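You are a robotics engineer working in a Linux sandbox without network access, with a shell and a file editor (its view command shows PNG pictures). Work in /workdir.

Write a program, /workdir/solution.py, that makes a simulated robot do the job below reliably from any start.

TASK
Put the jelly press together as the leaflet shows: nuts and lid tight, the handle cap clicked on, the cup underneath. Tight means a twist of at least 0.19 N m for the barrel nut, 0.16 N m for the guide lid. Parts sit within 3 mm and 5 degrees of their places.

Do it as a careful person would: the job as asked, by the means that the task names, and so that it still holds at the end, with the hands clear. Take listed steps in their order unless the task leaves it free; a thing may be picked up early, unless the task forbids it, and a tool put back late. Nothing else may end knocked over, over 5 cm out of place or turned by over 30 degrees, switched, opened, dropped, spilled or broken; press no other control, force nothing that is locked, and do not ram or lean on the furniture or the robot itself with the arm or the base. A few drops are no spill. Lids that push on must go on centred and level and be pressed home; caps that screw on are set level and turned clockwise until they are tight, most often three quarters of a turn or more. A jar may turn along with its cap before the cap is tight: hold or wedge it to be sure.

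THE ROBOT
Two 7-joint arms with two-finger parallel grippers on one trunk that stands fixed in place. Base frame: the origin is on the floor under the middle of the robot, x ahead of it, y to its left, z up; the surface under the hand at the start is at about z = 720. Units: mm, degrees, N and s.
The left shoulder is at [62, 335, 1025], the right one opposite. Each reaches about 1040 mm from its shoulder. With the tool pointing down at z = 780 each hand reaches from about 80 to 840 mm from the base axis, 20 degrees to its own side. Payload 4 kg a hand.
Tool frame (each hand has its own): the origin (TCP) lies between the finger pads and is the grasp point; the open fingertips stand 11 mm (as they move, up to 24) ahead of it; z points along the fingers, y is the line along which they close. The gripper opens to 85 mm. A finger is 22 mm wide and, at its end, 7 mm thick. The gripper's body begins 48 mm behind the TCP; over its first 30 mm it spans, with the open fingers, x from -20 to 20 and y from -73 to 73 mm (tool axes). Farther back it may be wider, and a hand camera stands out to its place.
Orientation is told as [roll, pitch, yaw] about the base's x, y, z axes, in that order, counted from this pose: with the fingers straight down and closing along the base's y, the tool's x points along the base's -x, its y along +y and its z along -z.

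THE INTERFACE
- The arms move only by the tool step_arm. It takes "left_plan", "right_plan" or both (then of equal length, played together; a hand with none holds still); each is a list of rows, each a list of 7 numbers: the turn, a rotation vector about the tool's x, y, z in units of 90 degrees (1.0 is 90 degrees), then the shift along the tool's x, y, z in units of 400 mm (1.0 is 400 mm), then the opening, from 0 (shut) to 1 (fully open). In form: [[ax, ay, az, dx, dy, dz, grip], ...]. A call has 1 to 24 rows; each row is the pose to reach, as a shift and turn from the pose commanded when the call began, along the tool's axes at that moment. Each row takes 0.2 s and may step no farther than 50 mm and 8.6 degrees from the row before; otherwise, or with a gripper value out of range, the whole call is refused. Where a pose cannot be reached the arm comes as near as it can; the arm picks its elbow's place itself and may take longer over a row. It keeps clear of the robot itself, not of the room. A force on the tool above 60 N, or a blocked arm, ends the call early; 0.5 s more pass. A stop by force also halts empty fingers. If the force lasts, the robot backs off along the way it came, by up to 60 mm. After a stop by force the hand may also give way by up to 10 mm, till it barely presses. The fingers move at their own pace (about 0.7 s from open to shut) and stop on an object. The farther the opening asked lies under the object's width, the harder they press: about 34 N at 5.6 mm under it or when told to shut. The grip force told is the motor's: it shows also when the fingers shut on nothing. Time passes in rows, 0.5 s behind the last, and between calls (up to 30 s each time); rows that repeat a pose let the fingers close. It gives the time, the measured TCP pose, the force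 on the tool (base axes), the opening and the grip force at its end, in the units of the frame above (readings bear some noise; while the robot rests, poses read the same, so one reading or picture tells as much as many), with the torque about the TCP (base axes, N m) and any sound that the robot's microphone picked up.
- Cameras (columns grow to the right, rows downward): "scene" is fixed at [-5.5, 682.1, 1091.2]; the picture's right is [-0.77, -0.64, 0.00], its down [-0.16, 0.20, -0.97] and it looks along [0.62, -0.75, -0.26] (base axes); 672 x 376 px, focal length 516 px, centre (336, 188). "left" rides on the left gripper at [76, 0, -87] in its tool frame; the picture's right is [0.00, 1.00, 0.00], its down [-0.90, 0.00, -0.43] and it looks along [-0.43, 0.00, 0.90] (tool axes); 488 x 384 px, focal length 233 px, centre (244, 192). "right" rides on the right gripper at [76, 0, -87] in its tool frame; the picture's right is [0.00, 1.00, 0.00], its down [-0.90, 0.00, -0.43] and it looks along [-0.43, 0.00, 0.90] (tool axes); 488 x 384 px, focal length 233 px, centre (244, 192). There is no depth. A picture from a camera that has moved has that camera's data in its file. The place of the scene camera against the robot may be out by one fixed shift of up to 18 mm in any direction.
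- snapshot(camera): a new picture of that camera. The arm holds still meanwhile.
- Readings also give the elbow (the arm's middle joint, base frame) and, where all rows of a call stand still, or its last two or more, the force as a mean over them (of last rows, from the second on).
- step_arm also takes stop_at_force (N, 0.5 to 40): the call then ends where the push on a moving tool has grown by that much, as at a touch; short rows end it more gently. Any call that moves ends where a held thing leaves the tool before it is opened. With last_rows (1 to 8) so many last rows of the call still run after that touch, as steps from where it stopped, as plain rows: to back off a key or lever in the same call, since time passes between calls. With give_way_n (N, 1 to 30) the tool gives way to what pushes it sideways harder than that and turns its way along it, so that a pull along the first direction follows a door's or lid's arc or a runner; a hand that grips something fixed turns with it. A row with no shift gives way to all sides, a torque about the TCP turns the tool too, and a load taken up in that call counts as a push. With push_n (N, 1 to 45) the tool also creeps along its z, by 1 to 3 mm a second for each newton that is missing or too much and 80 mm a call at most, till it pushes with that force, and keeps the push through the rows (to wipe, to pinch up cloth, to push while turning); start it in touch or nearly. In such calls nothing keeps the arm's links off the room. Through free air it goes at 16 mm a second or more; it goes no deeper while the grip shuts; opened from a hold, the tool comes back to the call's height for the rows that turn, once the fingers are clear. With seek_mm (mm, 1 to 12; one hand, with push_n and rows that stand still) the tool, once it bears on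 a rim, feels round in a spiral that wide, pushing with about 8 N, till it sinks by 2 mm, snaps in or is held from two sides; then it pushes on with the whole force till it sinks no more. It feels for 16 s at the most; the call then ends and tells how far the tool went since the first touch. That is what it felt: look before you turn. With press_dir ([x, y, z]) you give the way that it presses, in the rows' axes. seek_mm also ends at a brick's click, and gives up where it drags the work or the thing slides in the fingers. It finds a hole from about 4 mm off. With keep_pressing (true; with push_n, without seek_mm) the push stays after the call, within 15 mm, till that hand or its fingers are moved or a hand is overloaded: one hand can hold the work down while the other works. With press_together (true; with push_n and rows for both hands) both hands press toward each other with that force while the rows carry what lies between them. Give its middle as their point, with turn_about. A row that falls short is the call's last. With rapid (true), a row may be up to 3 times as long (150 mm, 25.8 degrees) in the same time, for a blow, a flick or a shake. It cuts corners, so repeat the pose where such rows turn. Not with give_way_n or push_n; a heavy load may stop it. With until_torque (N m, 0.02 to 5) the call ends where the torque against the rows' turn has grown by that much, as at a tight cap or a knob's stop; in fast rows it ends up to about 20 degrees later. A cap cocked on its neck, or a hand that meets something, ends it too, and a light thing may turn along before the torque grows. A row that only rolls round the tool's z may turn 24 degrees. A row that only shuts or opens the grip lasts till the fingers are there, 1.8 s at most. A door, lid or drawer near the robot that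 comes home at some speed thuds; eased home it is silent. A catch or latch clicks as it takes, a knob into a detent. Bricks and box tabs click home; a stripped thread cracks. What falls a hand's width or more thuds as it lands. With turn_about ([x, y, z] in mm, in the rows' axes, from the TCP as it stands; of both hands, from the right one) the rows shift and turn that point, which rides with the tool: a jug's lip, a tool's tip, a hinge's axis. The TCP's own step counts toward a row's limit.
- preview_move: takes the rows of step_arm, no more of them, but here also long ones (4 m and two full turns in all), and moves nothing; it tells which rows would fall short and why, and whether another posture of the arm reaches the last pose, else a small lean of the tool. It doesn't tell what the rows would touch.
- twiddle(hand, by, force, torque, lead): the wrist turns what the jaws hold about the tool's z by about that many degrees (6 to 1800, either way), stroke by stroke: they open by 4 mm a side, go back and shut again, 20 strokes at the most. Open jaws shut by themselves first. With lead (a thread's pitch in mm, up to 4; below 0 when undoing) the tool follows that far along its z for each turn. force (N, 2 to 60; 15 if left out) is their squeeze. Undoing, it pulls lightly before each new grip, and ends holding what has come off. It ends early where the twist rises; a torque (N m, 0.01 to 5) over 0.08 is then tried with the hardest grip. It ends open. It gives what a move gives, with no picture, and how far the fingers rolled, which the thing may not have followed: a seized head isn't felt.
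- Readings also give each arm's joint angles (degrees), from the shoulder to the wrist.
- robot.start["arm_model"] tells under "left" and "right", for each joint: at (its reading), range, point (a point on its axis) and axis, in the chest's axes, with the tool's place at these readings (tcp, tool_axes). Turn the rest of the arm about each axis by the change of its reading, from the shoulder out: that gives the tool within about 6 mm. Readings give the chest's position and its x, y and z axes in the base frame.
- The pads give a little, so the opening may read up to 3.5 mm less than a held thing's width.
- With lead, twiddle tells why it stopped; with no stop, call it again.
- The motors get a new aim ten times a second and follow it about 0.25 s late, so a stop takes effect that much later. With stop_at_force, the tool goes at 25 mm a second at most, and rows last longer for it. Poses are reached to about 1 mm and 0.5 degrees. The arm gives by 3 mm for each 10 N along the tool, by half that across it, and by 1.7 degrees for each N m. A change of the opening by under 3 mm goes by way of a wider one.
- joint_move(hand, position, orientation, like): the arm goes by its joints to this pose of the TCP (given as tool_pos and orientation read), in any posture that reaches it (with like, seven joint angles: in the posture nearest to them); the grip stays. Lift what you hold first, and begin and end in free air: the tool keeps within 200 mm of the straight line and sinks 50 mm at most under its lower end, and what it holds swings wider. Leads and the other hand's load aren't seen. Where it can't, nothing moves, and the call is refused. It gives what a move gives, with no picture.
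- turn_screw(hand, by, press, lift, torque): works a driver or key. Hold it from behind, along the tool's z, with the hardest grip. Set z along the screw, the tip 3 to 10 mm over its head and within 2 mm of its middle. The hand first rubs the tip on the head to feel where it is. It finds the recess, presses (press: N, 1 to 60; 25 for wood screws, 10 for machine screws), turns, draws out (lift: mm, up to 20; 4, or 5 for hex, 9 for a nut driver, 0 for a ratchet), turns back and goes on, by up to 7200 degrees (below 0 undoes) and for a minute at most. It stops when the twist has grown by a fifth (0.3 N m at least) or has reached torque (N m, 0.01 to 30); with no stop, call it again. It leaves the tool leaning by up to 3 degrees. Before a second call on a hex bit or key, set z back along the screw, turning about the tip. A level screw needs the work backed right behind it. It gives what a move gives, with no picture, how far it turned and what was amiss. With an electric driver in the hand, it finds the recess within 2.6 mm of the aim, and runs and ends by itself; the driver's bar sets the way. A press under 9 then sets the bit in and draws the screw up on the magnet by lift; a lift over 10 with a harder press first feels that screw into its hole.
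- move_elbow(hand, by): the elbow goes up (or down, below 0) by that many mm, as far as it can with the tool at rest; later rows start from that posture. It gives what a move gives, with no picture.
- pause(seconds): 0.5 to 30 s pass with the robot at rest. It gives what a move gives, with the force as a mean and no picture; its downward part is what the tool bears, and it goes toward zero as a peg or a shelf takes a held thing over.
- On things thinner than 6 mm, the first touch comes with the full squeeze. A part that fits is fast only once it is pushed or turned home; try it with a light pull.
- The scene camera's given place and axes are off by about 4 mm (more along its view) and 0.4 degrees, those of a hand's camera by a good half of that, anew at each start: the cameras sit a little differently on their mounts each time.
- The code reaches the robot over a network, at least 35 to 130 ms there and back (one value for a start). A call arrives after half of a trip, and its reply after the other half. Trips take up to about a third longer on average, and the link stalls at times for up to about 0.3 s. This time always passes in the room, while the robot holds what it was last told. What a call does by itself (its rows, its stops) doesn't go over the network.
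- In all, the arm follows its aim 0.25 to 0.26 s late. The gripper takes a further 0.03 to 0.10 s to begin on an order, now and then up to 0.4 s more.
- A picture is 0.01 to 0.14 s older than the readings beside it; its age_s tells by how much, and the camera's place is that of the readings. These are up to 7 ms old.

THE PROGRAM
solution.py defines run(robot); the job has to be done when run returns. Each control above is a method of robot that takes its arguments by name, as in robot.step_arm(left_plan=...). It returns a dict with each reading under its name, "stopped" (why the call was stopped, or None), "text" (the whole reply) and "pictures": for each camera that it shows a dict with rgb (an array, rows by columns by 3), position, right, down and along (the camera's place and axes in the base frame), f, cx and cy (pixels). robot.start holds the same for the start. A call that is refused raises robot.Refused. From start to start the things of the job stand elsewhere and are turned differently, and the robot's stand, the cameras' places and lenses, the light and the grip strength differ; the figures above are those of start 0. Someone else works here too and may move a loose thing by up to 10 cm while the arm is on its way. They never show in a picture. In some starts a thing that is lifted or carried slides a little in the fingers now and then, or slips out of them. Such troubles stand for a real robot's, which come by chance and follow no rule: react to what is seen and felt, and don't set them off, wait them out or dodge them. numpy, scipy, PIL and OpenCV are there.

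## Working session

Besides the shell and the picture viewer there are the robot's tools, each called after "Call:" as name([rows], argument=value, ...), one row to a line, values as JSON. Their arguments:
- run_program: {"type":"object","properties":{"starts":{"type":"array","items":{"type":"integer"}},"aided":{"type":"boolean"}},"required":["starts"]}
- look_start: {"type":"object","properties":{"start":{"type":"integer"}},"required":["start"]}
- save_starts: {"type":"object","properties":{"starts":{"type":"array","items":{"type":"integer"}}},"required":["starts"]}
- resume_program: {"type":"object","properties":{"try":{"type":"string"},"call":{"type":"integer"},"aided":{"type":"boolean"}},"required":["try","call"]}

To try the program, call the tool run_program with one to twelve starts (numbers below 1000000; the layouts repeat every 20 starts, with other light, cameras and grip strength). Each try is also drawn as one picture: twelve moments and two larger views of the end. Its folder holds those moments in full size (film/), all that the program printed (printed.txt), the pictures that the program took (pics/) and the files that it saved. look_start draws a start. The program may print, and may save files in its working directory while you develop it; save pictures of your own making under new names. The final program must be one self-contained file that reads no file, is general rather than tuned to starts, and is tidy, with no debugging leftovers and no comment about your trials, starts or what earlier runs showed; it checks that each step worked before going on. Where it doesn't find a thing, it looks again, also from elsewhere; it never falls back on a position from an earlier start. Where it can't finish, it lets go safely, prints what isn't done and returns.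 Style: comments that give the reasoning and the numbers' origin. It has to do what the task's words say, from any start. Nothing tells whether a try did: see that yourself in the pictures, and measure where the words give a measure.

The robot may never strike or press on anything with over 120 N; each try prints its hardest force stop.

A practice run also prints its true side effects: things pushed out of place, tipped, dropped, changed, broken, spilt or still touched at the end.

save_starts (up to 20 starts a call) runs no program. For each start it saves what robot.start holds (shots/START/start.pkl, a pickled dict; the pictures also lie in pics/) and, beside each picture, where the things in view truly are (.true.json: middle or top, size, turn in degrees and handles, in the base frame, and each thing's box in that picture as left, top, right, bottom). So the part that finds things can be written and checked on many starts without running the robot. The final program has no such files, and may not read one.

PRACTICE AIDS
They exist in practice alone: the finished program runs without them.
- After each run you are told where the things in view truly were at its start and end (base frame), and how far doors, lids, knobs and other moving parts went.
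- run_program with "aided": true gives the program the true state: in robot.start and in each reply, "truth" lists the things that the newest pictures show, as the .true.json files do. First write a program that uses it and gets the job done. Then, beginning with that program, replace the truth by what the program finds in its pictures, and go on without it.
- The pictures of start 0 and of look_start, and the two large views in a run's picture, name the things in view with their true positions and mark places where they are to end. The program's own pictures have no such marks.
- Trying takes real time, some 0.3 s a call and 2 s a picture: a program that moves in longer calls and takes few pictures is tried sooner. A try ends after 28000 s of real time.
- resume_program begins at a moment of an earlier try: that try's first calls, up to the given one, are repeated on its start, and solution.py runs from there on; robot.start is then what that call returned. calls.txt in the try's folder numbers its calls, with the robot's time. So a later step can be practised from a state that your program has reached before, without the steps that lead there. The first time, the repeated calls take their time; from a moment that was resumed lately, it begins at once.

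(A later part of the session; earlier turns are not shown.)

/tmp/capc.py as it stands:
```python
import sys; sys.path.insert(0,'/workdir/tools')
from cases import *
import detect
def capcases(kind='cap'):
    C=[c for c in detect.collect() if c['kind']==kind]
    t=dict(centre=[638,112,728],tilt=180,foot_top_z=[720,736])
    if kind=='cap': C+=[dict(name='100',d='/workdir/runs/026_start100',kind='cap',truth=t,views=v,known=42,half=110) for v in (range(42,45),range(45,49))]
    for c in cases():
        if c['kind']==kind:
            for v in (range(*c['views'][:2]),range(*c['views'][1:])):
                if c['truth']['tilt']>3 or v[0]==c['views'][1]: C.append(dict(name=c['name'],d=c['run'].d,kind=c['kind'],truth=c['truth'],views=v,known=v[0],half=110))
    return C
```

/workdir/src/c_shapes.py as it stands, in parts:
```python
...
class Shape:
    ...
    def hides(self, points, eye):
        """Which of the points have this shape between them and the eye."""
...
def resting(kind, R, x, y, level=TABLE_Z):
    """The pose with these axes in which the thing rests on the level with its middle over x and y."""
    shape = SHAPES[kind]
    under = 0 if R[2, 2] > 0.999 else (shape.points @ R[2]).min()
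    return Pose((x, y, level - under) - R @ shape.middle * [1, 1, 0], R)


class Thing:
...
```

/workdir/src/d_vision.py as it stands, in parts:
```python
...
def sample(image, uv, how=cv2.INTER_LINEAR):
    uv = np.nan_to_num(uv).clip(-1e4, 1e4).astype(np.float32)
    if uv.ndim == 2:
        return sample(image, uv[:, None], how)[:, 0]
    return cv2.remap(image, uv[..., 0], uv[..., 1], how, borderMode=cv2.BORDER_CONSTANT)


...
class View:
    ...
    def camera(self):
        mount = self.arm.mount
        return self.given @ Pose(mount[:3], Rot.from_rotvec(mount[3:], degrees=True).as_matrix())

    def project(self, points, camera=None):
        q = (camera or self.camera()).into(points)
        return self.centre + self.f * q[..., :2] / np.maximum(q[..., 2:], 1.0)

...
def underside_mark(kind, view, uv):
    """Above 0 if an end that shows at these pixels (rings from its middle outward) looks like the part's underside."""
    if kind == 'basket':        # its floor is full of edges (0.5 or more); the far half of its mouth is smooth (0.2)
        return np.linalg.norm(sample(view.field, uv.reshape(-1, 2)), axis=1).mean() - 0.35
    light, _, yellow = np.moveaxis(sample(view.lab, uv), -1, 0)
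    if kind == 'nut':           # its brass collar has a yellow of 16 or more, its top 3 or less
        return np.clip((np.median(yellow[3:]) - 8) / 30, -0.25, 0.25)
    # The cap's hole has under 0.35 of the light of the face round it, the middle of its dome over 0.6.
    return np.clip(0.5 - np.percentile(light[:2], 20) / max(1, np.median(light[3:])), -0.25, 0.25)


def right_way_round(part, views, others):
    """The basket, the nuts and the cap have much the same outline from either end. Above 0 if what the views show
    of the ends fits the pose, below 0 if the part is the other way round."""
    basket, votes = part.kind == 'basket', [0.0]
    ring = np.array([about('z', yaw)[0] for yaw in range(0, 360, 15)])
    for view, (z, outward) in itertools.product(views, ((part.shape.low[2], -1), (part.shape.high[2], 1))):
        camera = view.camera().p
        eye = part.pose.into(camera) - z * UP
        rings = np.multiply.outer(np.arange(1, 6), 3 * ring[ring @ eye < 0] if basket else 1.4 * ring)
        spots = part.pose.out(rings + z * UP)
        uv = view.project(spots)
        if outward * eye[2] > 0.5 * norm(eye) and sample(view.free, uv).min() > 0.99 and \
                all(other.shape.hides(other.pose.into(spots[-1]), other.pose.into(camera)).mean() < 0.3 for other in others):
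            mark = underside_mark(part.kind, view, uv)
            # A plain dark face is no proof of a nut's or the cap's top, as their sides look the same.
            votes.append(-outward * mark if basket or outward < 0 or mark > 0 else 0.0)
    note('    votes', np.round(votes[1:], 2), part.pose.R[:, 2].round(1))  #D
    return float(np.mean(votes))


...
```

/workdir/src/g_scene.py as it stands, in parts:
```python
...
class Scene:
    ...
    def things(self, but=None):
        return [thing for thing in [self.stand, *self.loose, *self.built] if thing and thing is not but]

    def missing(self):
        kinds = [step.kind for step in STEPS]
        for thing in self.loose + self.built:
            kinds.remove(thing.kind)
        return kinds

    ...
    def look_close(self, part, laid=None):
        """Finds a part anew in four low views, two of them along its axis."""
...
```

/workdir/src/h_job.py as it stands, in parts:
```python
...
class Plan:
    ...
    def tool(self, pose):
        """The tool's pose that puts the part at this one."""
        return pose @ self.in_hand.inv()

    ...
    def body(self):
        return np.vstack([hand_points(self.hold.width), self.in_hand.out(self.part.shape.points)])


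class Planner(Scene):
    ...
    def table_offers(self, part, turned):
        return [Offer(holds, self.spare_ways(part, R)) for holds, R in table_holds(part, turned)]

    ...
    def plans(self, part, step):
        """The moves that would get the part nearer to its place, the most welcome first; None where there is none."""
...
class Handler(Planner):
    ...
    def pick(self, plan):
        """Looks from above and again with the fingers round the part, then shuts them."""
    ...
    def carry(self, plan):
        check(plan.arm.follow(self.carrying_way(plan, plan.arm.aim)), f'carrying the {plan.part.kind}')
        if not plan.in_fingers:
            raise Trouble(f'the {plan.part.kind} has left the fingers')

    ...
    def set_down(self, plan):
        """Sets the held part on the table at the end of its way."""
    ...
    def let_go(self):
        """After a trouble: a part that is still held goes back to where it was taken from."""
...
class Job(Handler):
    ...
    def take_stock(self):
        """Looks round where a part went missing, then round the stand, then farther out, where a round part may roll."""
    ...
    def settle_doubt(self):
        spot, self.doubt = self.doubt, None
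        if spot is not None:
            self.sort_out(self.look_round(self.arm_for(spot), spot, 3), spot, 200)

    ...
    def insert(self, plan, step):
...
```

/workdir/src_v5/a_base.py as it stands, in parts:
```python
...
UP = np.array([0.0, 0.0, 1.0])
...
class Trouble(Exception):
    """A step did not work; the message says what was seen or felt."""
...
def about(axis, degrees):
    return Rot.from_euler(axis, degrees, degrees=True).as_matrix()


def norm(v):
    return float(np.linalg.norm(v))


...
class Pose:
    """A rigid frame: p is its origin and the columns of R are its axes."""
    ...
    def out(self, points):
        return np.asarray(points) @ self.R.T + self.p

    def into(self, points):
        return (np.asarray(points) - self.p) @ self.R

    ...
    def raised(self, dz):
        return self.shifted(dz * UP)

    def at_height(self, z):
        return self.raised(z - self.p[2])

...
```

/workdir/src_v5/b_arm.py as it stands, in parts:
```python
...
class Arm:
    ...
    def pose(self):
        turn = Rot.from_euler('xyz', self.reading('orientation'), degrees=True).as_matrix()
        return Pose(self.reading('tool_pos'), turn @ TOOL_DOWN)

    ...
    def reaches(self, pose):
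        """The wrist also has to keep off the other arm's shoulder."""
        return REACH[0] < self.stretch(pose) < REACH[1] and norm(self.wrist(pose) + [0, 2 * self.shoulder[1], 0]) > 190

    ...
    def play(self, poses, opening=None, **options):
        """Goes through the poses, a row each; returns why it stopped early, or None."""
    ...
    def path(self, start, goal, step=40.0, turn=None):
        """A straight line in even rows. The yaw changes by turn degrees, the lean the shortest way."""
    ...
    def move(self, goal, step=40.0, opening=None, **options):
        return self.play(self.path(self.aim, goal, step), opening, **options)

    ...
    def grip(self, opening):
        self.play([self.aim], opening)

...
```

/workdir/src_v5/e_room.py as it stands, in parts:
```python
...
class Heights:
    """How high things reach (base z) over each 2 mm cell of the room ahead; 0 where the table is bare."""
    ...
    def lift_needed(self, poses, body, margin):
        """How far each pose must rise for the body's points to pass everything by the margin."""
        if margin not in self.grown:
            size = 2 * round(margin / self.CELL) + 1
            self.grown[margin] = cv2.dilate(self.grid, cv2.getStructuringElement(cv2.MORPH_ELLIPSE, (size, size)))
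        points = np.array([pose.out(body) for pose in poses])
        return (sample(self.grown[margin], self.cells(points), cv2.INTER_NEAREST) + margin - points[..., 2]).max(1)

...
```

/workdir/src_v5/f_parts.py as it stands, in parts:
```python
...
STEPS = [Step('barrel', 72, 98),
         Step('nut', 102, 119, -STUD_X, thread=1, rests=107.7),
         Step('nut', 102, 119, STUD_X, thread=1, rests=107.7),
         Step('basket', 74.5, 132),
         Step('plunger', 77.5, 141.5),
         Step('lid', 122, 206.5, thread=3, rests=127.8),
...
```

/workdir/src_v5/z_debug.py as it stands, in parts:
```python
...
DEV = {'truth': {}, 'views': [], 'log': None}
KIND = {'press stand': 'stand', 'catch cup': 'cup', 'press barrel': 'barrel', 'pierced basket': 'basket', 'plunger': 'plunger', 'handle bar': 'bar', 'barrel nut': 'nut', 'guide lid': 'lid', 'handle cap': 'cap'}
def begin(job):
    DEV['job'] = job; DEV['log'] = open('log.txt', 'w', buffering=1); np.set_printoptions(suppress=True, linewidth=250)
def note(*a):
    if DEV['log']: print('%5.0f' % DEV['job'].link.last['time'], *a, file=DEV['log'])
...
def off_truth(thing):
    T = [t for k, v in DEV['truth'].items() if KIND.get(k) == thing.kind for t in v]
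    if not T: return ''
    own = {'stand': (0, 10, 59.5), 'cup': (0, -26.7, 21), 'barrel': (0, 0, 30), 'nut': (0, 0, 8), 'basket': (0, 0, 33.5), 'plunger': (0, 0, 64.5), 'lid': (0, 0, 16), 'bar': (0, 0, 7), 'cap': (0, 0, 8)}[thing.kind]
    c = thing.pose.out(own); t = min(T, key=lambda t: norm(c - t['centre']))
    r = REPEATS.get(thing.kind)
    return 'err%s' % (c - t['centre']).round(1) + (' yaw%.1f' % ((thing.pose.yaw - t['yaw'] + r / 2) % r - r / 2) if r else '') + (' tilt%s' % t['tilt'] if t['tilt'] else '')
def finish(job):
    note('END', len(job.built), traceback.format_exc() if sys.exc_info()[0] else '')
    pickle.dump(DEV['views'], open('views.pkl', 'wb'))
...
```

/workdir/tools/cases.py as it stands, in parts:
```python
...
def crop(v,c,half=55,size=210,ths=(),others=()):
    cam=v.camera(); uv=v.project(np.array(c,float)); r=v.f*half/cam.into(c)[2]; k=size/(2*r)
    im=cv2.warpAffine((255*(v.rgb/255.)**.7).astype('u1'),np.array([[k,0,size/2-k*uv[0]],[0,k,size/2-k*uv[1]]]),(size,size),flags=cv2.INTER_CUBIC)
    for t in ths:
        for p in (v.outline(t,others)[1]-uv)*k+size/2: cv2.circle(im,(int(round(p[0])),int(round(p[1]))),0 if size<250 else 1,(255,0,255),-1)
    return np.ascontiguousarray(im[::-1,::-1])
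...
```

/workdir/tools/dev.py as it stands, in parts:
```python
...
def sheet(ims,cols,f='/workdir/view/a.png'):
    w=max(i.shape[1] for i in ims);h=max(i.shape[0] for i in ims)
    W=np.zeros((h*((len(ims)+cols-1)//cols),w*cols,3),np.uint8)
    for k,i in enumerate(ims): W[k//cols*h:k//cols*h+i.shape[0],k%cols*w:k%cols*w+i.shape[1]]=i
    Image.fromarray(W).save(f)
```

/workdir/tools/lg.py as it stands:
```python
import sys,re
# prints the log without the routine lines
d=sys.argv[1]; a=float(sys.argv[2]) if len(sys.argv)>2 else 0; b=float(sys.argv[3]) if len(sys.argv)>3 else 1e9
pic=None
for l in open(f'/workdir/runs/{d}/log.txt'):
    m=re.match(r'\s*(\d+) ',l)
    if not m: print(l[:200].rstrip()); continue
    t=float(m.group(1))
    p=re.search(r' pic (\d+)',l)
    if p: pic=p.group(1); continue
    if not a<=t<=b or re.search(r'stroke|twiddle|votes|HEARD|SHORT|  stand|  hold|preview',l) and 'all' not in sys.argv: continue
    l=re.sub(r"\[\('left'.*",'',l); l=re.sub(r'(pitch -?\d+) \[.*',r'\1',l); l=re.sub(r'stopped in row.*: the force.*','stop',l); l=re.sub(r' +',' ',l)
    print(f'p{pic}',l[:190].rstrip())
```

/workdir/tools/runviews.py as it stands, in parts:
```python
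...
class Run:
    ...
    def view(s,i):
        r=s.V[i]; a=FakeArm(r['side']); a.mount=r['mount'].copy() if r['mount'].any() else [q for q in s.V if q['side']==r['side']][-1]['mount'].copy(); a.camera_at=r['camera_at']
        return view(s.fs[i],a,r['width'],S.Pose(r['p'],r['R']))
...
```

```bash
cd /workdir && export OMP_NUM_THREADS=1 OPENBLAS_NUM_THREADS=1; python3 tools/lg.py 025_start37 0 5000 all | cut -c1-200 | grep -v " pic \|preview\|SHORT" | grep -A22 "DROP basket" | head -40; cat > /tmp/v.py <<'E'
exec(open('/tmp/capc.py').read())
ims=[]
for d,js in (('025_start37',range(92,99)),('025_start4',range(44,51)),('025_start37',range(107,114))):
    r=Run(d); t=[t for j in js for t in r.V[j]['truth'] if t['name']=='pierced basket'][-1]; print(t)
    ims+=[crop(r.view(j),t['centre'],half=50,size=200) for j in js]
sheet(ims,7)
E
python3 /tmp/v.py
```

```text
p91  1314 DROP basket 8 of 14 from [-62. -7. 148.]
p91  1314 TROUBLE dropped
p94  1331 seated basket 0.34 like 0.01 [-0.3 0.2 74.2] 0.0 err[ 49.1 -173. 73.7] tilt180
p94  1331 votes [-0.04 -0.13 -0.09] [0. 0. 1.]
p94  1331 votes [0.01 0.06 0.11] [-0. -0. -1.]
p94  1331 found basket 0.82 [441. 241. 787.] axis [-0. -0. -1.] err[-0.4 -0.4 -0.2] tilt180 next [(0.68, [0.0, 0.0, 1.0])]
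p98  1357 votes [-0.05 -0.08 -0.19 -0.14] [0. 0. 1.]
p98  1357 votes [0.05 0.07 0.06 0.18] [-0. -0. -1.]
p98  1357 found basket 0.88 [441. 241. 787.] axis [-0. -0. -1.] err[-0.4 -0.1 -0.2] tilt180 next [(0.64, [0.0, 0.0, 1.0])]
p98  1357 basket left at [441. 241. 787.] yaw 0 to 90 pitch 45
p99  1373 sees basket 0.58 [ 0.4 -0.1 0. ] err[-0. -0.2 -0.2] tilt180
p100  1383 sees basket 0.41 [ 0.5 -0. 0. ] err[ 0.5 -0.2 -0.2] tilt180
p100  1385 grip 42.3 33.3 [ 21.4 0. -11.8]
p100  1398 lowered basket short 4.3 xy [ 0.8 -0.3] [ 0. 0.5 -0.9] stop
p104  1417 votes [0.14 0.19] [0. 1. 0.]
p104  1417 votes [-0.09 -0.21] [-0. -1. 0.]
p104  1417 votes [-0.07 -0.2 ] [-0. -1. 0.]
p104  1417 votes [0.09 0.19] [ 0. 1. -0.]
p104  1417 votes [0.07 0.19] [ 0. 1. -0.]
p104  1417 votes [0.08 0.18] [ 0. 1. -0.]
p104  1417 votes [0.12 0.19] [ 0. 1. -0.]
p104  1417 votes [-0.13 -0.18] [-0. -1. 0.]
p104  1417 votes [0.11 0.18] [ 0. 1. -0.]
{'name': 'pierced basket', 'centre': [441.0, 241.0, 754.0], 'size': [43.0, 42.0, 67.0], 'yaw': 151.0, 'tilt': 180, 'foot_top_z': [720.0, 787.0]}
{'name': 'pierced basket', 'centre': [195.0, 44.0, 741.0], 'size': [43.0, 42.0, 67.0], 'yaw': 81.0, 'tilt': 71, 'foot_top_z': [703.0, 778.0]}
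{'name': 'pierced basket', 'centre': [371.0, 155.0, 753.0], 'size': [43.0, 42.0, 67.0], 'yaw': 116.0, 'tilt': 0, 'foot_top_z': [720.0, 787.0]}
```

View /workdir/view/a.png

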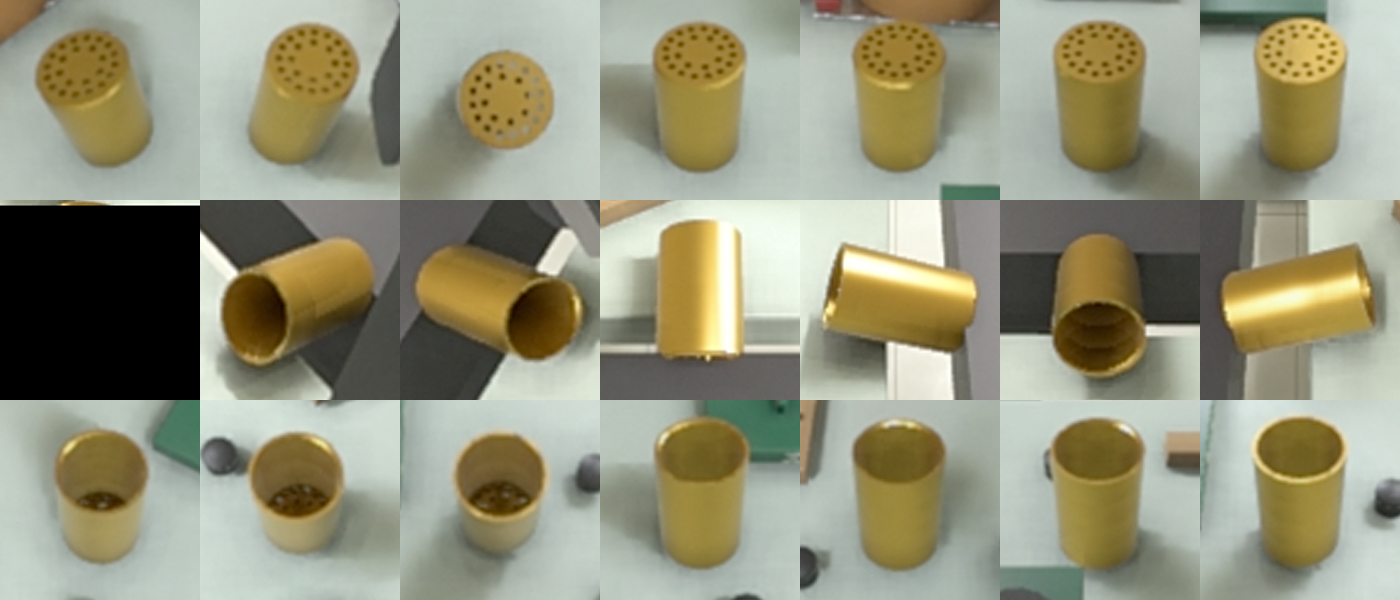

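```bash
cd /workdir && export OMP_NUM_THREADS=1 OPENBLAS_NUM_THREADS=1; cat > /tmp/v.py <<'E'
exec(open('/tmp/capc.py').read())
ring = np.array([S.about('z', yaw)[0] for yaw in range(0, 360, 10)])
res={(k,e):[] for k in range(3) for e in 'fm'}
RS=[(3,6,9,12,15),(9.5,11,12.5,14,15.5),(10,11.5,13,15,16.5)]
for c in capcases('basket'):
    t=c['truth']
    if not(t['tilt'] in(0,180) or abs(t['tilt']-90)<2) or c['name'].startswith('23s5'): continue
    r=Run(c['d']); W=[r.view(i) for i in c['views']]; O=r.things(c['known']); lev=t['foot_top_z'][0]
    if 80<t['tilt']<100:
        th=[x for x in r.things(min(max(c['views'])+1+(4 if len(W)==3 else 0),len(r.V)-1)) if x.kind=='basket' and S.norm(x.middle-t['centre'])<4]
        if not th: continue
        th=th[0]; O=[o for o in O if o.kind!='basket']
    else: th=S.Thing('basket',S.resting('basket',S.about('x',t['tilt']),*t['centre'][:2],lev)); O=[o for o in O if o.kind!='basket']
    for v in W:
        for z,out,e in((1.3,-1,'f'),(67.3,1,'m')):
            cam=v.camera().p; eye=th.pose.into(cam)-z*S.UP
            if out*eye[2]<.5*S.norm(eye): continue
            for k,rs in enumerate(RS):
                sp=th.pose.out(np.multiply.outer(rs,ring[ring@eye<0])+z*S.UP); uv=v.project(sp)
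                if S.sample(v.free,uv).min()>.99 and all(o.shape.hides(o.pose.into(sp[-1]),o.pose.into(cam)).mean()<.3 for o in O):
                    res[k,e].append(np.linalg.norm(S.sample(v.field,uv.reshape(-1,2)),axis=1).mean())
for k,v in res.items(): print(k,len(v),np.percentile(v,[0,10,25,50,75,90,100]).round(2))
E
timeout 550 python3 /tmp/v.py
```

```text
(0, 'f') 18 [0.3  0.32 0.34 0.41 0.42 0.45 0.56]
(0, 'm') 101 [0.04 0.09 0.12 0.16 0.23 0.29 0.42]
(1, 'f') 18 [0.42 0.45 0.47 0.49 0.52 0.54 0.59]
(1, 'm') 101 [0.06 0.08 0.12 0.17 0.23 0.35 0.48]
(2, 'f') 18 [0.42 0.44 0.46 0.48 0.51 0.52 0.6 ]
(2, 'm') 101 [0.09 0.13 0.18 0.24 0.29 0.39 0.47]
```

```bash
cd /workdir && cat > /tmp/e.py <<'E'
import sys,re; sys.path.insert(0,'tools'); from sub import sub
sub('d_vision.py',
("""        rings = np.multiply.outer(np.arange(1, 6), 3 * ring[ring @ eye < 0] if basket else 1.4 * ring)
        spots = part.pose.out(rings + z * UP)
""","""        radii, arc = (np.linspace(9.5, 15.5, 5), ring[ring @ eye < 0]) if basket else (np.linspace(1.4, 7, 5), ring)
        spots = part.pose.out(np.multiply.outer(radii, arc) + z * UP)
"""),
("""# its floor is full of edges (0.5 or more); the far half of its mouth is smooth (0.2)
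        return np.linalg.norm(sample(view.field, uv.reshape(-1, 2)), axis=1).mean() - 0.35
""","""# the holes in its floor give edges of 0.5; the far half of its mouth is smooth (0.17)
        return np.linalg.norm(sample(view.field, uv), axis=2).mean() - 0.33
"""))
E
python3 /tmp/e.py; cat > src/x_right.py <<'E'


# dev only: tips parts over on purpose and has them found and stood up again
def true_of(job, kind, near):
    T = [t for k, v in DEV['truth'].items() if KIND.get(k) == kind for t in v]
    return min(T, key=lambda t: norm(np.subtract(t['centre'], near))) if T else None


def run(robot):
    job = Job(robot); begin(job); s = robot.start
    dice = np.random.default_rng(int(abs(s['left_tool_pos'][0] * 10 + s['right_wrist_force'][0] * 1000 + s['left_wrist_force'][1] * 100)))
    try:
        job.take_stock()
        for kind in dice.permutation(KINDS).tolist():
            step = [st for st in STEPS if st.kind == kind][0]
            try:
                part = [p for p in job.loose if p.kind == kind and not p.fallen][0]
                job.wary = False
                plan = job.plan(part, job.table_offers(part, turned=False))
                job.pick(plan); job.carry(plan); arm = plan.arm
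                spot = plan.way[0].p; at = plan.tool(plan.way[0]).raised(dice.uniform(35, 80))
                arm.move(at.at_height(max(at.p[2], arm.aim.p[2])))
                hs = Heights(job.likely_room, job.things())
                tilts = [Pose(at.p, at.R @ about(ax, a)) for a in (75, -75, 60, -60, 45, -45) for ax in 'yx']
                tilts = [t for t in tilts if arm.reaches(t) and hs.lift_needed([t], plan.body(), 15)[0] <= 0 and t.out(plan.body())[:, 2].min() > 735]
                if tilts: arm.move(tilts[int(dice.integers(min(3, len(tilts))))], stop_at_force=5)
                arm.grip(plan.hold.opening + 10); arm.play([arm.aim] * 4); job.under_way = None
                arm.move(arm.aim.raised(40)); job.doubt = spot
                note('DROP', kind, len(tilts))
            except (Trouble, IndexError, AttributeError) as trouble:
                note('SETUP', kind, repr(trouble)); job.let_go(); job.take_stock(); continue
            first = None; t0 = job.link.last['time']; moves = 0
            for tries in range(4):
                try:
                    job.let_go()
                    if first is None:
                        job.settle_doubt(); t = true_of(job, kind, spot); first = t and (t['tilt'], t['centre'])
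                        if t and t['centre'][2] < 600: note('RESULT', kind, 'FLOOR'); return
                    job.take_stock()
                    if job.missing(): note('RESULT', kind, first, 'MISSING', job.missing()); return
                    for _ in range(7):
                        parts = [p for p in job.loose if p.fallen]
                        if not parts: break
                        plan = next(filter(None, job.plans(parts[0], [st for st in STEPS if st.kind == parts[0].kind][0])), None)
                        if not plan: raise Trouble('no plan')
                        fallen = plan.part.fallen; moves += 1
                        job.pick(plan); job.set_down(plan)
                        if fallen: job.look_close(plan.part, plan.part.pose if plan.part.fallen else None)
                    if not job.missing(): break
                except Trouble as trouble:
                    note('TROUBLE', trouble)
            mine = [p for p in job.loose if p.kind == kind]
            note('RESULT', kind, first, 'moves', moves, 'tries', tries, 'secs', round(job.link.last['time'] - t0), [(p.fallen, off_truth(p)) for p in mine])
            if any(p.fallen for p in job.loose) or job.link.last['time'] > 1500: return
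    finally:
        finish(job)
KINDS = ['cap', 'cap', 'nut', 'nut', 'lid', 'cup', 'bar']
E
python3 build.py src/x_right.py; export OMP_NUM_THREADS=1 OPENBLAS_NUM_THREADS=1; cat > /tmp/v.py <<'E'
exec(open('/tmp/capc.py').read())
from multiprocessing import Pool
C=[c for c in capcases('basket') if c['name'] in('25s37basket92','25s37basket95c','25s4basket44','25s4basket47c','23s3basket47c','23s5basket79c','3basket3','5basket3','25s30basket56c')]
with Pool(2) as p:
    for r in p.imap(detect.one,C): print(*r[:3],flush=True)
E
timeout 500 python3 /tmp/v.py
```

```text
1943 lines
23s3basket47c tilt 90 got 90 0.43 [-0.  1.  0.] [0.42] 11s ok
23s5basket79c tilt 90 got 90 0.41 [-0. -2.  1.] [0.38] 20s ok
25s30basket56c tilt 0 got 0 1.02 [0. 0. 0.] [0.48] 6s ok
25s37basket92 tilt 180 got 180 0.9 [-0. -0. -0.] [0.65] 6s ok
25s37basket95c tilt 180 got 180 0.97 [-0. -0. -0.] [0.62] 4s ok
25s4basket44 tilt 72 got 106 0.79 [ 1. -1. -0.] [0.52] 6s near
25s4basket47c tilt 72 got 107 0.47 [ 2. -0.  1.] [0.31] 8s near
3basket3 tilt 90 got 90 0.58 [-1.  1.  0.] [0.57] 10s ok
3basket3 tilt 90 got 90 0.5 [-1.  1.  0.] [0.48] 8s ok
5basket3 tilt 90 got 90 0.56 [ 0. -1. -1.] [0.52] 6s ok
5basket3 tilt 90 got 90 0.53 [ 0. -0. -1.] [0.53] 8s ok
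```

```bash
cd /workdir; ls; wc -l src/*.py solution.py; cat src/x_right.py
```

```text
build.py
old
pics
runs
shots
solution.py
src
src_v1
src_v2
src_v3
src_v4
src_v5
start0
tools
view
    86 src/a_base.py
   219 src/b_arm.py
   182 src/c_shapes.py
   306 src/d_vision.py
   109 src/e_room.py
   155 src/f_parts.py
   245 src/g_scene.py
   548 src/h_job.py
    70 src/x_drop.py
    12 src/x_hand.py
    49 src/x_inject.py
    57 src/x_right.py
    35 src/x_survey.py
    36 src/z_debug.py
  1943 solution.py
  4052 total


# dev only: tips parts over on purpose and has them found and stood up again
def true_of(job, kind, near):
    T = [t for k, v in DEV['truth'].items() if KIND.get(k) == kind for t in v]
    return min(T, key=lambda t: norm(np.subtract(t['centre'], near))) if T else None


def run(robot):
    job = Job(robot); begin(job); s = robot.start
    dice = np.random.default_rng(int(abs(s['left_tool_pos'][0] * 10 + s['right_wrist_force'][0] * 1000 + s['left_wrist_force'][1] * 100)))
    try:
        job.take_stock()
        for kind in dice.permutation(KINDS).tolist():
            step = [st for st in STEPS if st.kind == kind][0]
            try:
                part = [p for p in job.loose if p.kind == kind and not p.fallen][0]
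                job.wary = False
                plan = job.plan(part, job.table_offers(part, turned=False))
                job.pick(plan); job.carry(plan); arm = plan.arm
                spot = plan.way[0].p; at = plan.tool(plan.way[0]).raised(dice.uniform(35, 80))
                arm.move(at.at_height(max(at.p[2], arm.aim.p[2])))
                hs = Heights(job.likely_room, job.things())
                tilts = [Pose(at.p, at.R @ about(ax, a)) for a in (75, -75, 60, -60, 45, -45) for ax in 'yx']
                tilts = [t for t in tilts if arm.reaches(t) and hs.lift_needed([t], plan.body(), 15)[0] <= 0 and t.out(plan.body())[:, 2].min() > 735]
                if tilts: arm.move(tilts[int(dice.integers(min(3, len(tilts))))], stop_at_force=5)
                arm.grip(plan.hold.opening + 10); arm.play([arm.aim] * 4); job.under_way = None
                arm.move(arm.aim.raised(40)); job.doubt = spot
                note('DROP', kind, len(tilts))
            except (Trouble, IndexError, AttributeError) as trouble:
                note('SETUP', kind, repr(trouble)); job.let_go(); job.take_stock(); continue
            first = None; t0 = job.link.last['time']; moves = 0
            for tries in range(4):
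                try:
                    job.let_go()
                    if first is None:
                        job.settle_doubt(); t = true_of(job, kind, spot); first = t and (t['tilt'], t['centre'])
                        if t and t['centre'][2] < 600: note('RESULT', kind, 'FLOOR'); return
                    job.take_stock()
                    if job.missing(): note('RESULT', kind, first, 'MISSING', job.missing()); return
                    for _ in range(7):
                        parts = [p for p in job.loose if p.fallen]
                        if not parts: break
                        plan = next(filter(None, job.plans(parts[0], [st for st in STEPS if st.kind == parts[0].kind][0])), None)
                        if not plan: raise Trouble('no plan')
                        fallen = plan.part.fallen; moves += 1
                        job.pick(plan); job.set_down(plan)
                        if fallen: job.look_close(plan.part, plan.part.pose if plan.part.fallen else None)
                    if not job.missing(): break
                except Trouble as trouble:
                    note('TROUBLE', trouble)
            mine = [p for p in job.loose if p.kind == kind]
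            note('RESULT', kind, first, 'moves', moves, 'tries', tries, 'secs', round(job.link.last['time'] - t0), [(p.fallen, off_truth(p)) for p in mine])
            if any(p.fallen for p in job.loose) or job.link.last['time'] > 1500: return
    finally:
        finish(job)
KINDS = ['cap', 'cap', 'nut', 'nut', 'lid', 'cup', 'bar']
```

```bash
cd /workdir; cat src/a_base.py src/b_arm.py
```

```text
import itertools
import math
from dataclasses import dataclass

import cv2
import numpy as np
from scipy.ndimage import gaussian_filter
from scipy.spatial.transform import Rotation as Rot

UP = np.array([0.0, 0.0, 1.0])
TOOL_DOWN = np.diag([-1.0, 1.0, -1.0])      # the tool's axes at orientation [0, 0, 0]
CAMERA_AT = np.array([76.0, 0.0, -87.0])    # the hand camera, in the tool frame
TABLE_Z = 720.0                             # as the task gives it; refined on the stand
WRIST_BACK = 309.5                          # wrist centre behind the TCP (arm model)
UPPER_ARM, FOREARM = 421.0, 314.5
REACH = (270.0, 728.0)                      # shoulder to wrist: 245 folded, 735 stretched
FULL_OPEN = 85.0


class Trouble(Exception):
    """A step did not work; the message says what was seen or felt."""


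def wrap(angle):
    return (angle + 180.0) % 360.0 - 180.0


def about(axis, degrees):
    return Rot.from_euler(axis, degrees, degrees=True).as_matrix()


def norm(v):
    return float(np.linalg.norm(v))


def unit(v):
    return v / norm(v)


class Pose:
    """A rigid frame: p is its origin and the columns of R are its axes."""

    def __init__(self, p=(0, 0, 0), R=np.eye(3)):
        self.p, self.R = np.array(p, float), np.array(R, float)

    def __matmul__(self, other):
        return Pose(self.out(other.p), self.R @ other.R)

    def inv(self):
        return Pose(-self.p @ self.R, self.R.T)

    def out(self, points):
        return np.asarray(points) @ self.R.T + self.p

    def into(self, points):
        return (np.asarray(points) - self.p) @ self.R

    def shifted(self, d):
        return Pose(self.p + d, self.R)

    def raised(self, dz):
        return self.shifted(dz * UP)

    def at_height(self, z):
        return self.raised(z - self.p[2])

    def angle_to(self, other):
        return math.degrees(Rot.from_matrix(self.R.T @ other.R).magnitude())

    @property
    def yaw(self):
        return math.degrees(math.atan2(-self.R[0, 1], self.R[1, 1]))


def upright(x, y, z, yaw=0.0):
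    return Pose((x, y, z), about('z', yaw))


def tool_pose(p, yaw, pitch=0.0):
    """The tool pointing down; a pitch above 0 leans the wrist away from the camera's side."""
    return Pose(p, about('z', yaw) @ about('y', pitch) @ TOOL_DOWN)


def blend(a, b, t):
    turn = Rot.from_matrix(a.R.T @ b.R).as_rotvec()
    return Pose(a.p + t * (b.p - a.p), a.R @ Rot.from_rotvec(t * turn).as_matrix())


# ---------------------------------------------------------------- the arms

class Link:
    """The robot's calls, and the readings that came back last."""

    def __init__(self, robot):
        self.robot, self.last, self.heard = robot, robot.start, ''

    def call(self, name, **arguments):
        try:
            reply = getattr(self.robot, name)(**arguments)
        except self.robot.Refused as refusal:
            raise Trouble(f'{name} was refused: {refusal}') from None
        if 'left_tool_pos' in reply:
            self.last = reply
        self.heard += ' ' + str(reply.get('heard') or '')
        if reply.get('heard'): note('  HEARD', reply['heard'])  #D
        return reply


class Arm:
    def __init__(self, link, side):
        self.link, self.side = link, side
        self.sign = 1 if side == 'left' else -1
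        start = link.robot.start
        chest = Pose(start['chest position'], np.array(start['chest axes']).T)
        self.shoulder = chest.out(start['arm_model'][side]['point'][1])
        self.opening = min(FULL_OPEN, self.width)
        self.aim = self.pose            # where the controller is believed to aim: rows count from it
        self.camera_at = self.pose.into(start['pictures'][side]['position'])
        self.mount = np.zeros(6)        # the camera's error on its mount (mm, degrees)

    def reading(self, name):
        return np.array(self.link.last[f'{self.side}_{name}'], float)

    @property
    def pose(self):
        turn = Rot.from_euler('xyz', self.reading('orientation'), degrees=True).as_matrix()
        return Pose(self.reading('tool_pos'), turn @ TOOL_DOWN)

    @property
    def width(self):
        return float(self.reading('gripper_width'))

    def wrist(self, pose):
        return pose.p - WRIST_BACK * pose.R[:, 2] - self.shoulder

    def stretch(self, pose):
        return norm(self.wrist(pose))

    def bearing(self, pose):
        x, y, _ = self.wrist(pose)
        return math.degrees(math.atan2(y, x))

    def roll_at(self, pose):
        """How far the last joint is turned clockwise with the elbow up: its ends lie where the yaw is the arm's bearing."""
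        return wrap(self.bearing(pose) + 180.0 - pose.yaw)

    @property
    def roll(self):
        return self.sign * self.reading('joint angles')[6]

    @property
    def twisted(self):
        """Whether the shoulder or the wrist has flipped over, so that a joint there works near its end."""
        joints = self.reading('joint angles')
        return min(joints[1], joints[5]) < 0 or max(abs(joints[0]), abs(joints[4])) > 120

    def reaches(self, pose):
        """The wrist also has to keep off the other arm's shoulder."""
        return REACH[0] < self.stretch(pose) < REACH[1] and norm(self.wrist(pose) + [0, 2 * self.shoulder[1], 0]) > 190

    def strain(self, pose):
        """Grows toward the end of the reach and of the roll, and where the wrist would have to bend backward."""
        x, y, z = self.wrist(pose)
        stretch, level = math.hypot(x, y, z), math.hypot(x, y)
        forearm = math.asin(z / stretch) - math.acos((stretch ** 2 + FOREARM ** 2 - UPPER_ARM ** 2) / (2 * stretch * FOREARM))
        bend = math.sin(forearm) * (x * pose.R[0, 2] + y * pose.R[1, 2]) / level - math.cos(forearm) * pose.R[2, 2]
        return max(0, stretch - 660) / 30 + max(0, abs(self.roll_at(pose)) - 135) / 20 + max(0, 0.3 - bend) * 8

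    def within_reach(self, pose, reach=REACH[1] - 8):
        """The pose, drawn level toward the shoulder as far as is needed."""
        wrist = self.wrist(pose)
        room = math.sqrt(max(reach ** 2 - wrist[2] ** 2, 1))
        return pose.shifted(min(0, room / norm(wrist[:2]) - 1) * wrist * [1, 1, 0])

    def rows(self, poses, opening):
        rows, turn = [], np.zeros(3)
        for pose in poses:
            step = self.aim.inv() @ pose
            short = Rot.from_matrix(step.R).as_rotvec(degrees=True)
            turn = min(short, short * (1 - 360 / max(norm(short), 1e-6)), key=lambda way_round: norm(way_round - turn))
            rows.append([float(v) for v in (*turn / 90.0, *step.p / 400.0, opening / FULL_OPEN)])
        return rows

    def follow_up(self, target, reply):
        """After a call the aim is its last row, unless a stop or a short row reset it to the tool."""
        here = self.pose
        lost = reply['stopped'] or norm(here.p - target.p) > 3.0 or here.angle_to(target) > 1.5
        self.aim = here if lost else blend(target, here, 0.3)

    def play(self, poses, opening=None, **options):
        """Goes through the poses, a row each; returns why it stopped early, or None."""
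        self.opening = self.opening if opening is None else opening
        poses, again = list(poses), False
        while poses:
            chunk, at = [], self.aim
            while poses and len(chunk) < 24:
                rows = math.ceil(max(norm(poses[0].p - at.p) / 48, at.angle_to(poses[0]) / 8.4))     # the limits of a row
                at = poses.pop(0) if rows <= 1 else blend(at, poses[0], 1 / rows)
                chunk.append(at)
            reply = self.link.call('step_arm', **{self.side + '_plan': self.rows(chunk, self.opening)}, **options)
            self.follow_up(at, reply)
            if reply['stopped']:
                return reply['stopped']
            if norm(self.pose.p - at.p) > 7 or self.pose.angle_to(at) > 4:
                note('SHORT', self.pose.p, at.p.round(), round(self.pose.angle_to(at)), self.reading('joint angles'), [l for l in reply['text'].splitlines() if 'reach' in l])  #D
                if again:
                    return 'the arm fell short'
                poses, again = [at] + poses, True       # the aim may only have been off, as after a push
        return None

    def path(self, start, goal, step=40.0, turn=None):
        """A straight line in even rows. The yaw changes by turn degrees, the lean the shortest way."""
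        turn = wrap(goal.yaw - start.yaw) if turn is None else turn
        level = Pose(goal.p, about('z', -turn) @ goal.R)
        count = max(1, math.ceil(norm(goal.p - start.p) / step), math.ceil(math.hypot(turn, start.angle_to(level)) / 7.5))
        poses = []
        for t in np.arange(1, count + 1) / count:
            pose = blend(start, level, t)
            poses.append(Pose(pose.p, about('z', t * turn) @ pose.R))
        return poses

    def route(self, start, goal, body, heights, floor, low=False):
        """A way from above start to above goal on which the body passes everything by 18 mm and keeps floor
        mm off the table. It rises and sinks once; with low it keeps as near the table as that allows."""
        roll = self.roll_at(start)
        if start is self.aim:
            roll = self.roll + wrap(roll - self.roll)
        turn = wrap(self.bearing(goal) - self.bearing(start)) + roll - self.roll_at(goal)
        line = [start] + self.path(start, goal, 20.0, turn)
        if low:
            line[1:-1] = [pose.at_height(TABLE_Z) for pose in line[1:-1]]
        rows_apart = np.abs(np.subtract.outer(np.arange(len(line)), np.arange(len(line))))
        for early in (0, 1):        # in the end it rises a row early, as the arm cuts corners
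            under = np.array([pose.out(body)[:, 2].min() for pose in line])
            lift = np.maximum(heights.lift_needed(line, body, 18), TABLE_Z + floor - under)
            z = np.array([pose.p[2] for pose in line]) + np.maximum(lift, 0)
            z = np.minimum(np.maximum.accumulate(z), np.maximum.accumulate(z[::-1])[::-1])
            z = (z - 25.0 * np.maximum(rows_apart - early, 0)).max(1)
            line = [pose.at_height(height) for pose, height in zip(line, z)]
            line[1:-1] = map(self.within_reach, line[1:-1])
        return line

    def previews(self, *legs):
        """Whether the robot itself finds the legs in reach, one after the other."""
        count = 24 // len(legs)
        poses = [leg[i] for leg in legs for i in np.unique(np.linspace(0, len(leg) - 1, count).round().astype(int))]
        try:
            reply = self.link.call('preview_move', **{self.side + '_plan': self.rows(poses, self.opening)})
        except Trouble as refusal:
            note('preview refused', refusal)  #D
            return False
        if 'fall short' in reply['text']: note('preview', re.sub(r'(, \d+)+ ', ' ', reply['text'])[:130])  #D
        return 'fall short' not in reply['text']

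    def move(self, goal, step=40.0, opening=None, **options):
        return self.play(self.path(self.aim, goal, step), opening, **options)

    def follow(self, route, opening=None):
        """Rises to a route's start, straight up as far as the arm stretches, and goes along it."""
        rise = [self.within_reach(pose, REACH[1] + 5) for pose in self.path(self.aim, route[0], 22)]
        return self.play(rise) or self.play(route[1:], opening)

    def untwist(self, goal):
        """Goes to a pose high in free air by the joints, into the posture with the elbow up and ahead."""
        like = [-self.sign * self.bearing(goal), 15, 0, 85, 0, 80, self.sign * self.roll_at(goal)]
        self.link.call('joint_move', hand=self.side, position=goal.p.tolist(), like=like,
                       orientation=Rot.from_matrix(goal.R @ TOOL_DOWN).as_euler('xyz', degrees=True).tolist())
        self.aim = self.pose
        note('untwisted', self.side, self.pose.p, self.reading('joint angles'))  #D

    def settle(self, goal):
        """Works off what is left of the pose error, at half gain since the joints stick a little."""
        for _ in range(4):
            here = self.pose
            if norm((goal.p - here.p)[:2]) < 0.4 and here.angle_to(goal) < 0.5:
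                return
            half = blend(here, goal, 0.5)
            self.move(Pose(self.aim.p + half.p - here.p, half.R @ here.R.T @ self.aim.R))

    def grip(self, opening):
        self.play([self.aim], opening)

    def spin(self, degrees, pitch, **options):
        """Rolls the tool clockwise along a thread; rows that only roll may turn 24 degrees."""
        count = math.ceil(abs(degrees) / 23.5)
        poses = [self.aim @ upright(0, 0, pitch * turn / 360, turn) for turn in np.linspace(0, degrees, count + 1)[1:]]
        rows = [[0, 0, turn / 90, 0, 0, pitch * turn / 360 / 400, self.opening / FULL_OPEN]
                for turn in np.linspace(0, degrees, count + 1)[1:].tolist()]
        reply = self.link.call('step_arm', **{self.side + '_plan': rows}, **options)
        self.follow_up(poses[-1], reply)
        return reply['stopped']

    def twiddle(self, degrees, pitch, **options):
        reply = self.link.call('twiddle', hand=self.side, by=float(degrees), lead=pitch, **options)
        self.aim, self.opening = self.pose, self.width
        note('  twiddle', reply['stopped'], reply.get('fingers rolled'), reply.get('heard'))  #D
        return reply['stopped'] or ''

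    def press(self, force, **options):
        """Creeps straight down until it pushes with the force."""
        reply = self.link.call('step_arm', **{self.side + '_plan': self.rows([self.aim] * 10, self.opening)},
                               push_n=force, press_dir=(-UP @ self.aim.R).tolist(), **options)
        self.aim = self.pose
        note('press', force, options, self.reading('wrist_force'), reply['stopped'], {k: v for k, v in reply.items() if not k.startswith(('left', 'right', 'chest', 'text', 'pictures', 'truth'))})  #D
        return reply['stopped']
```

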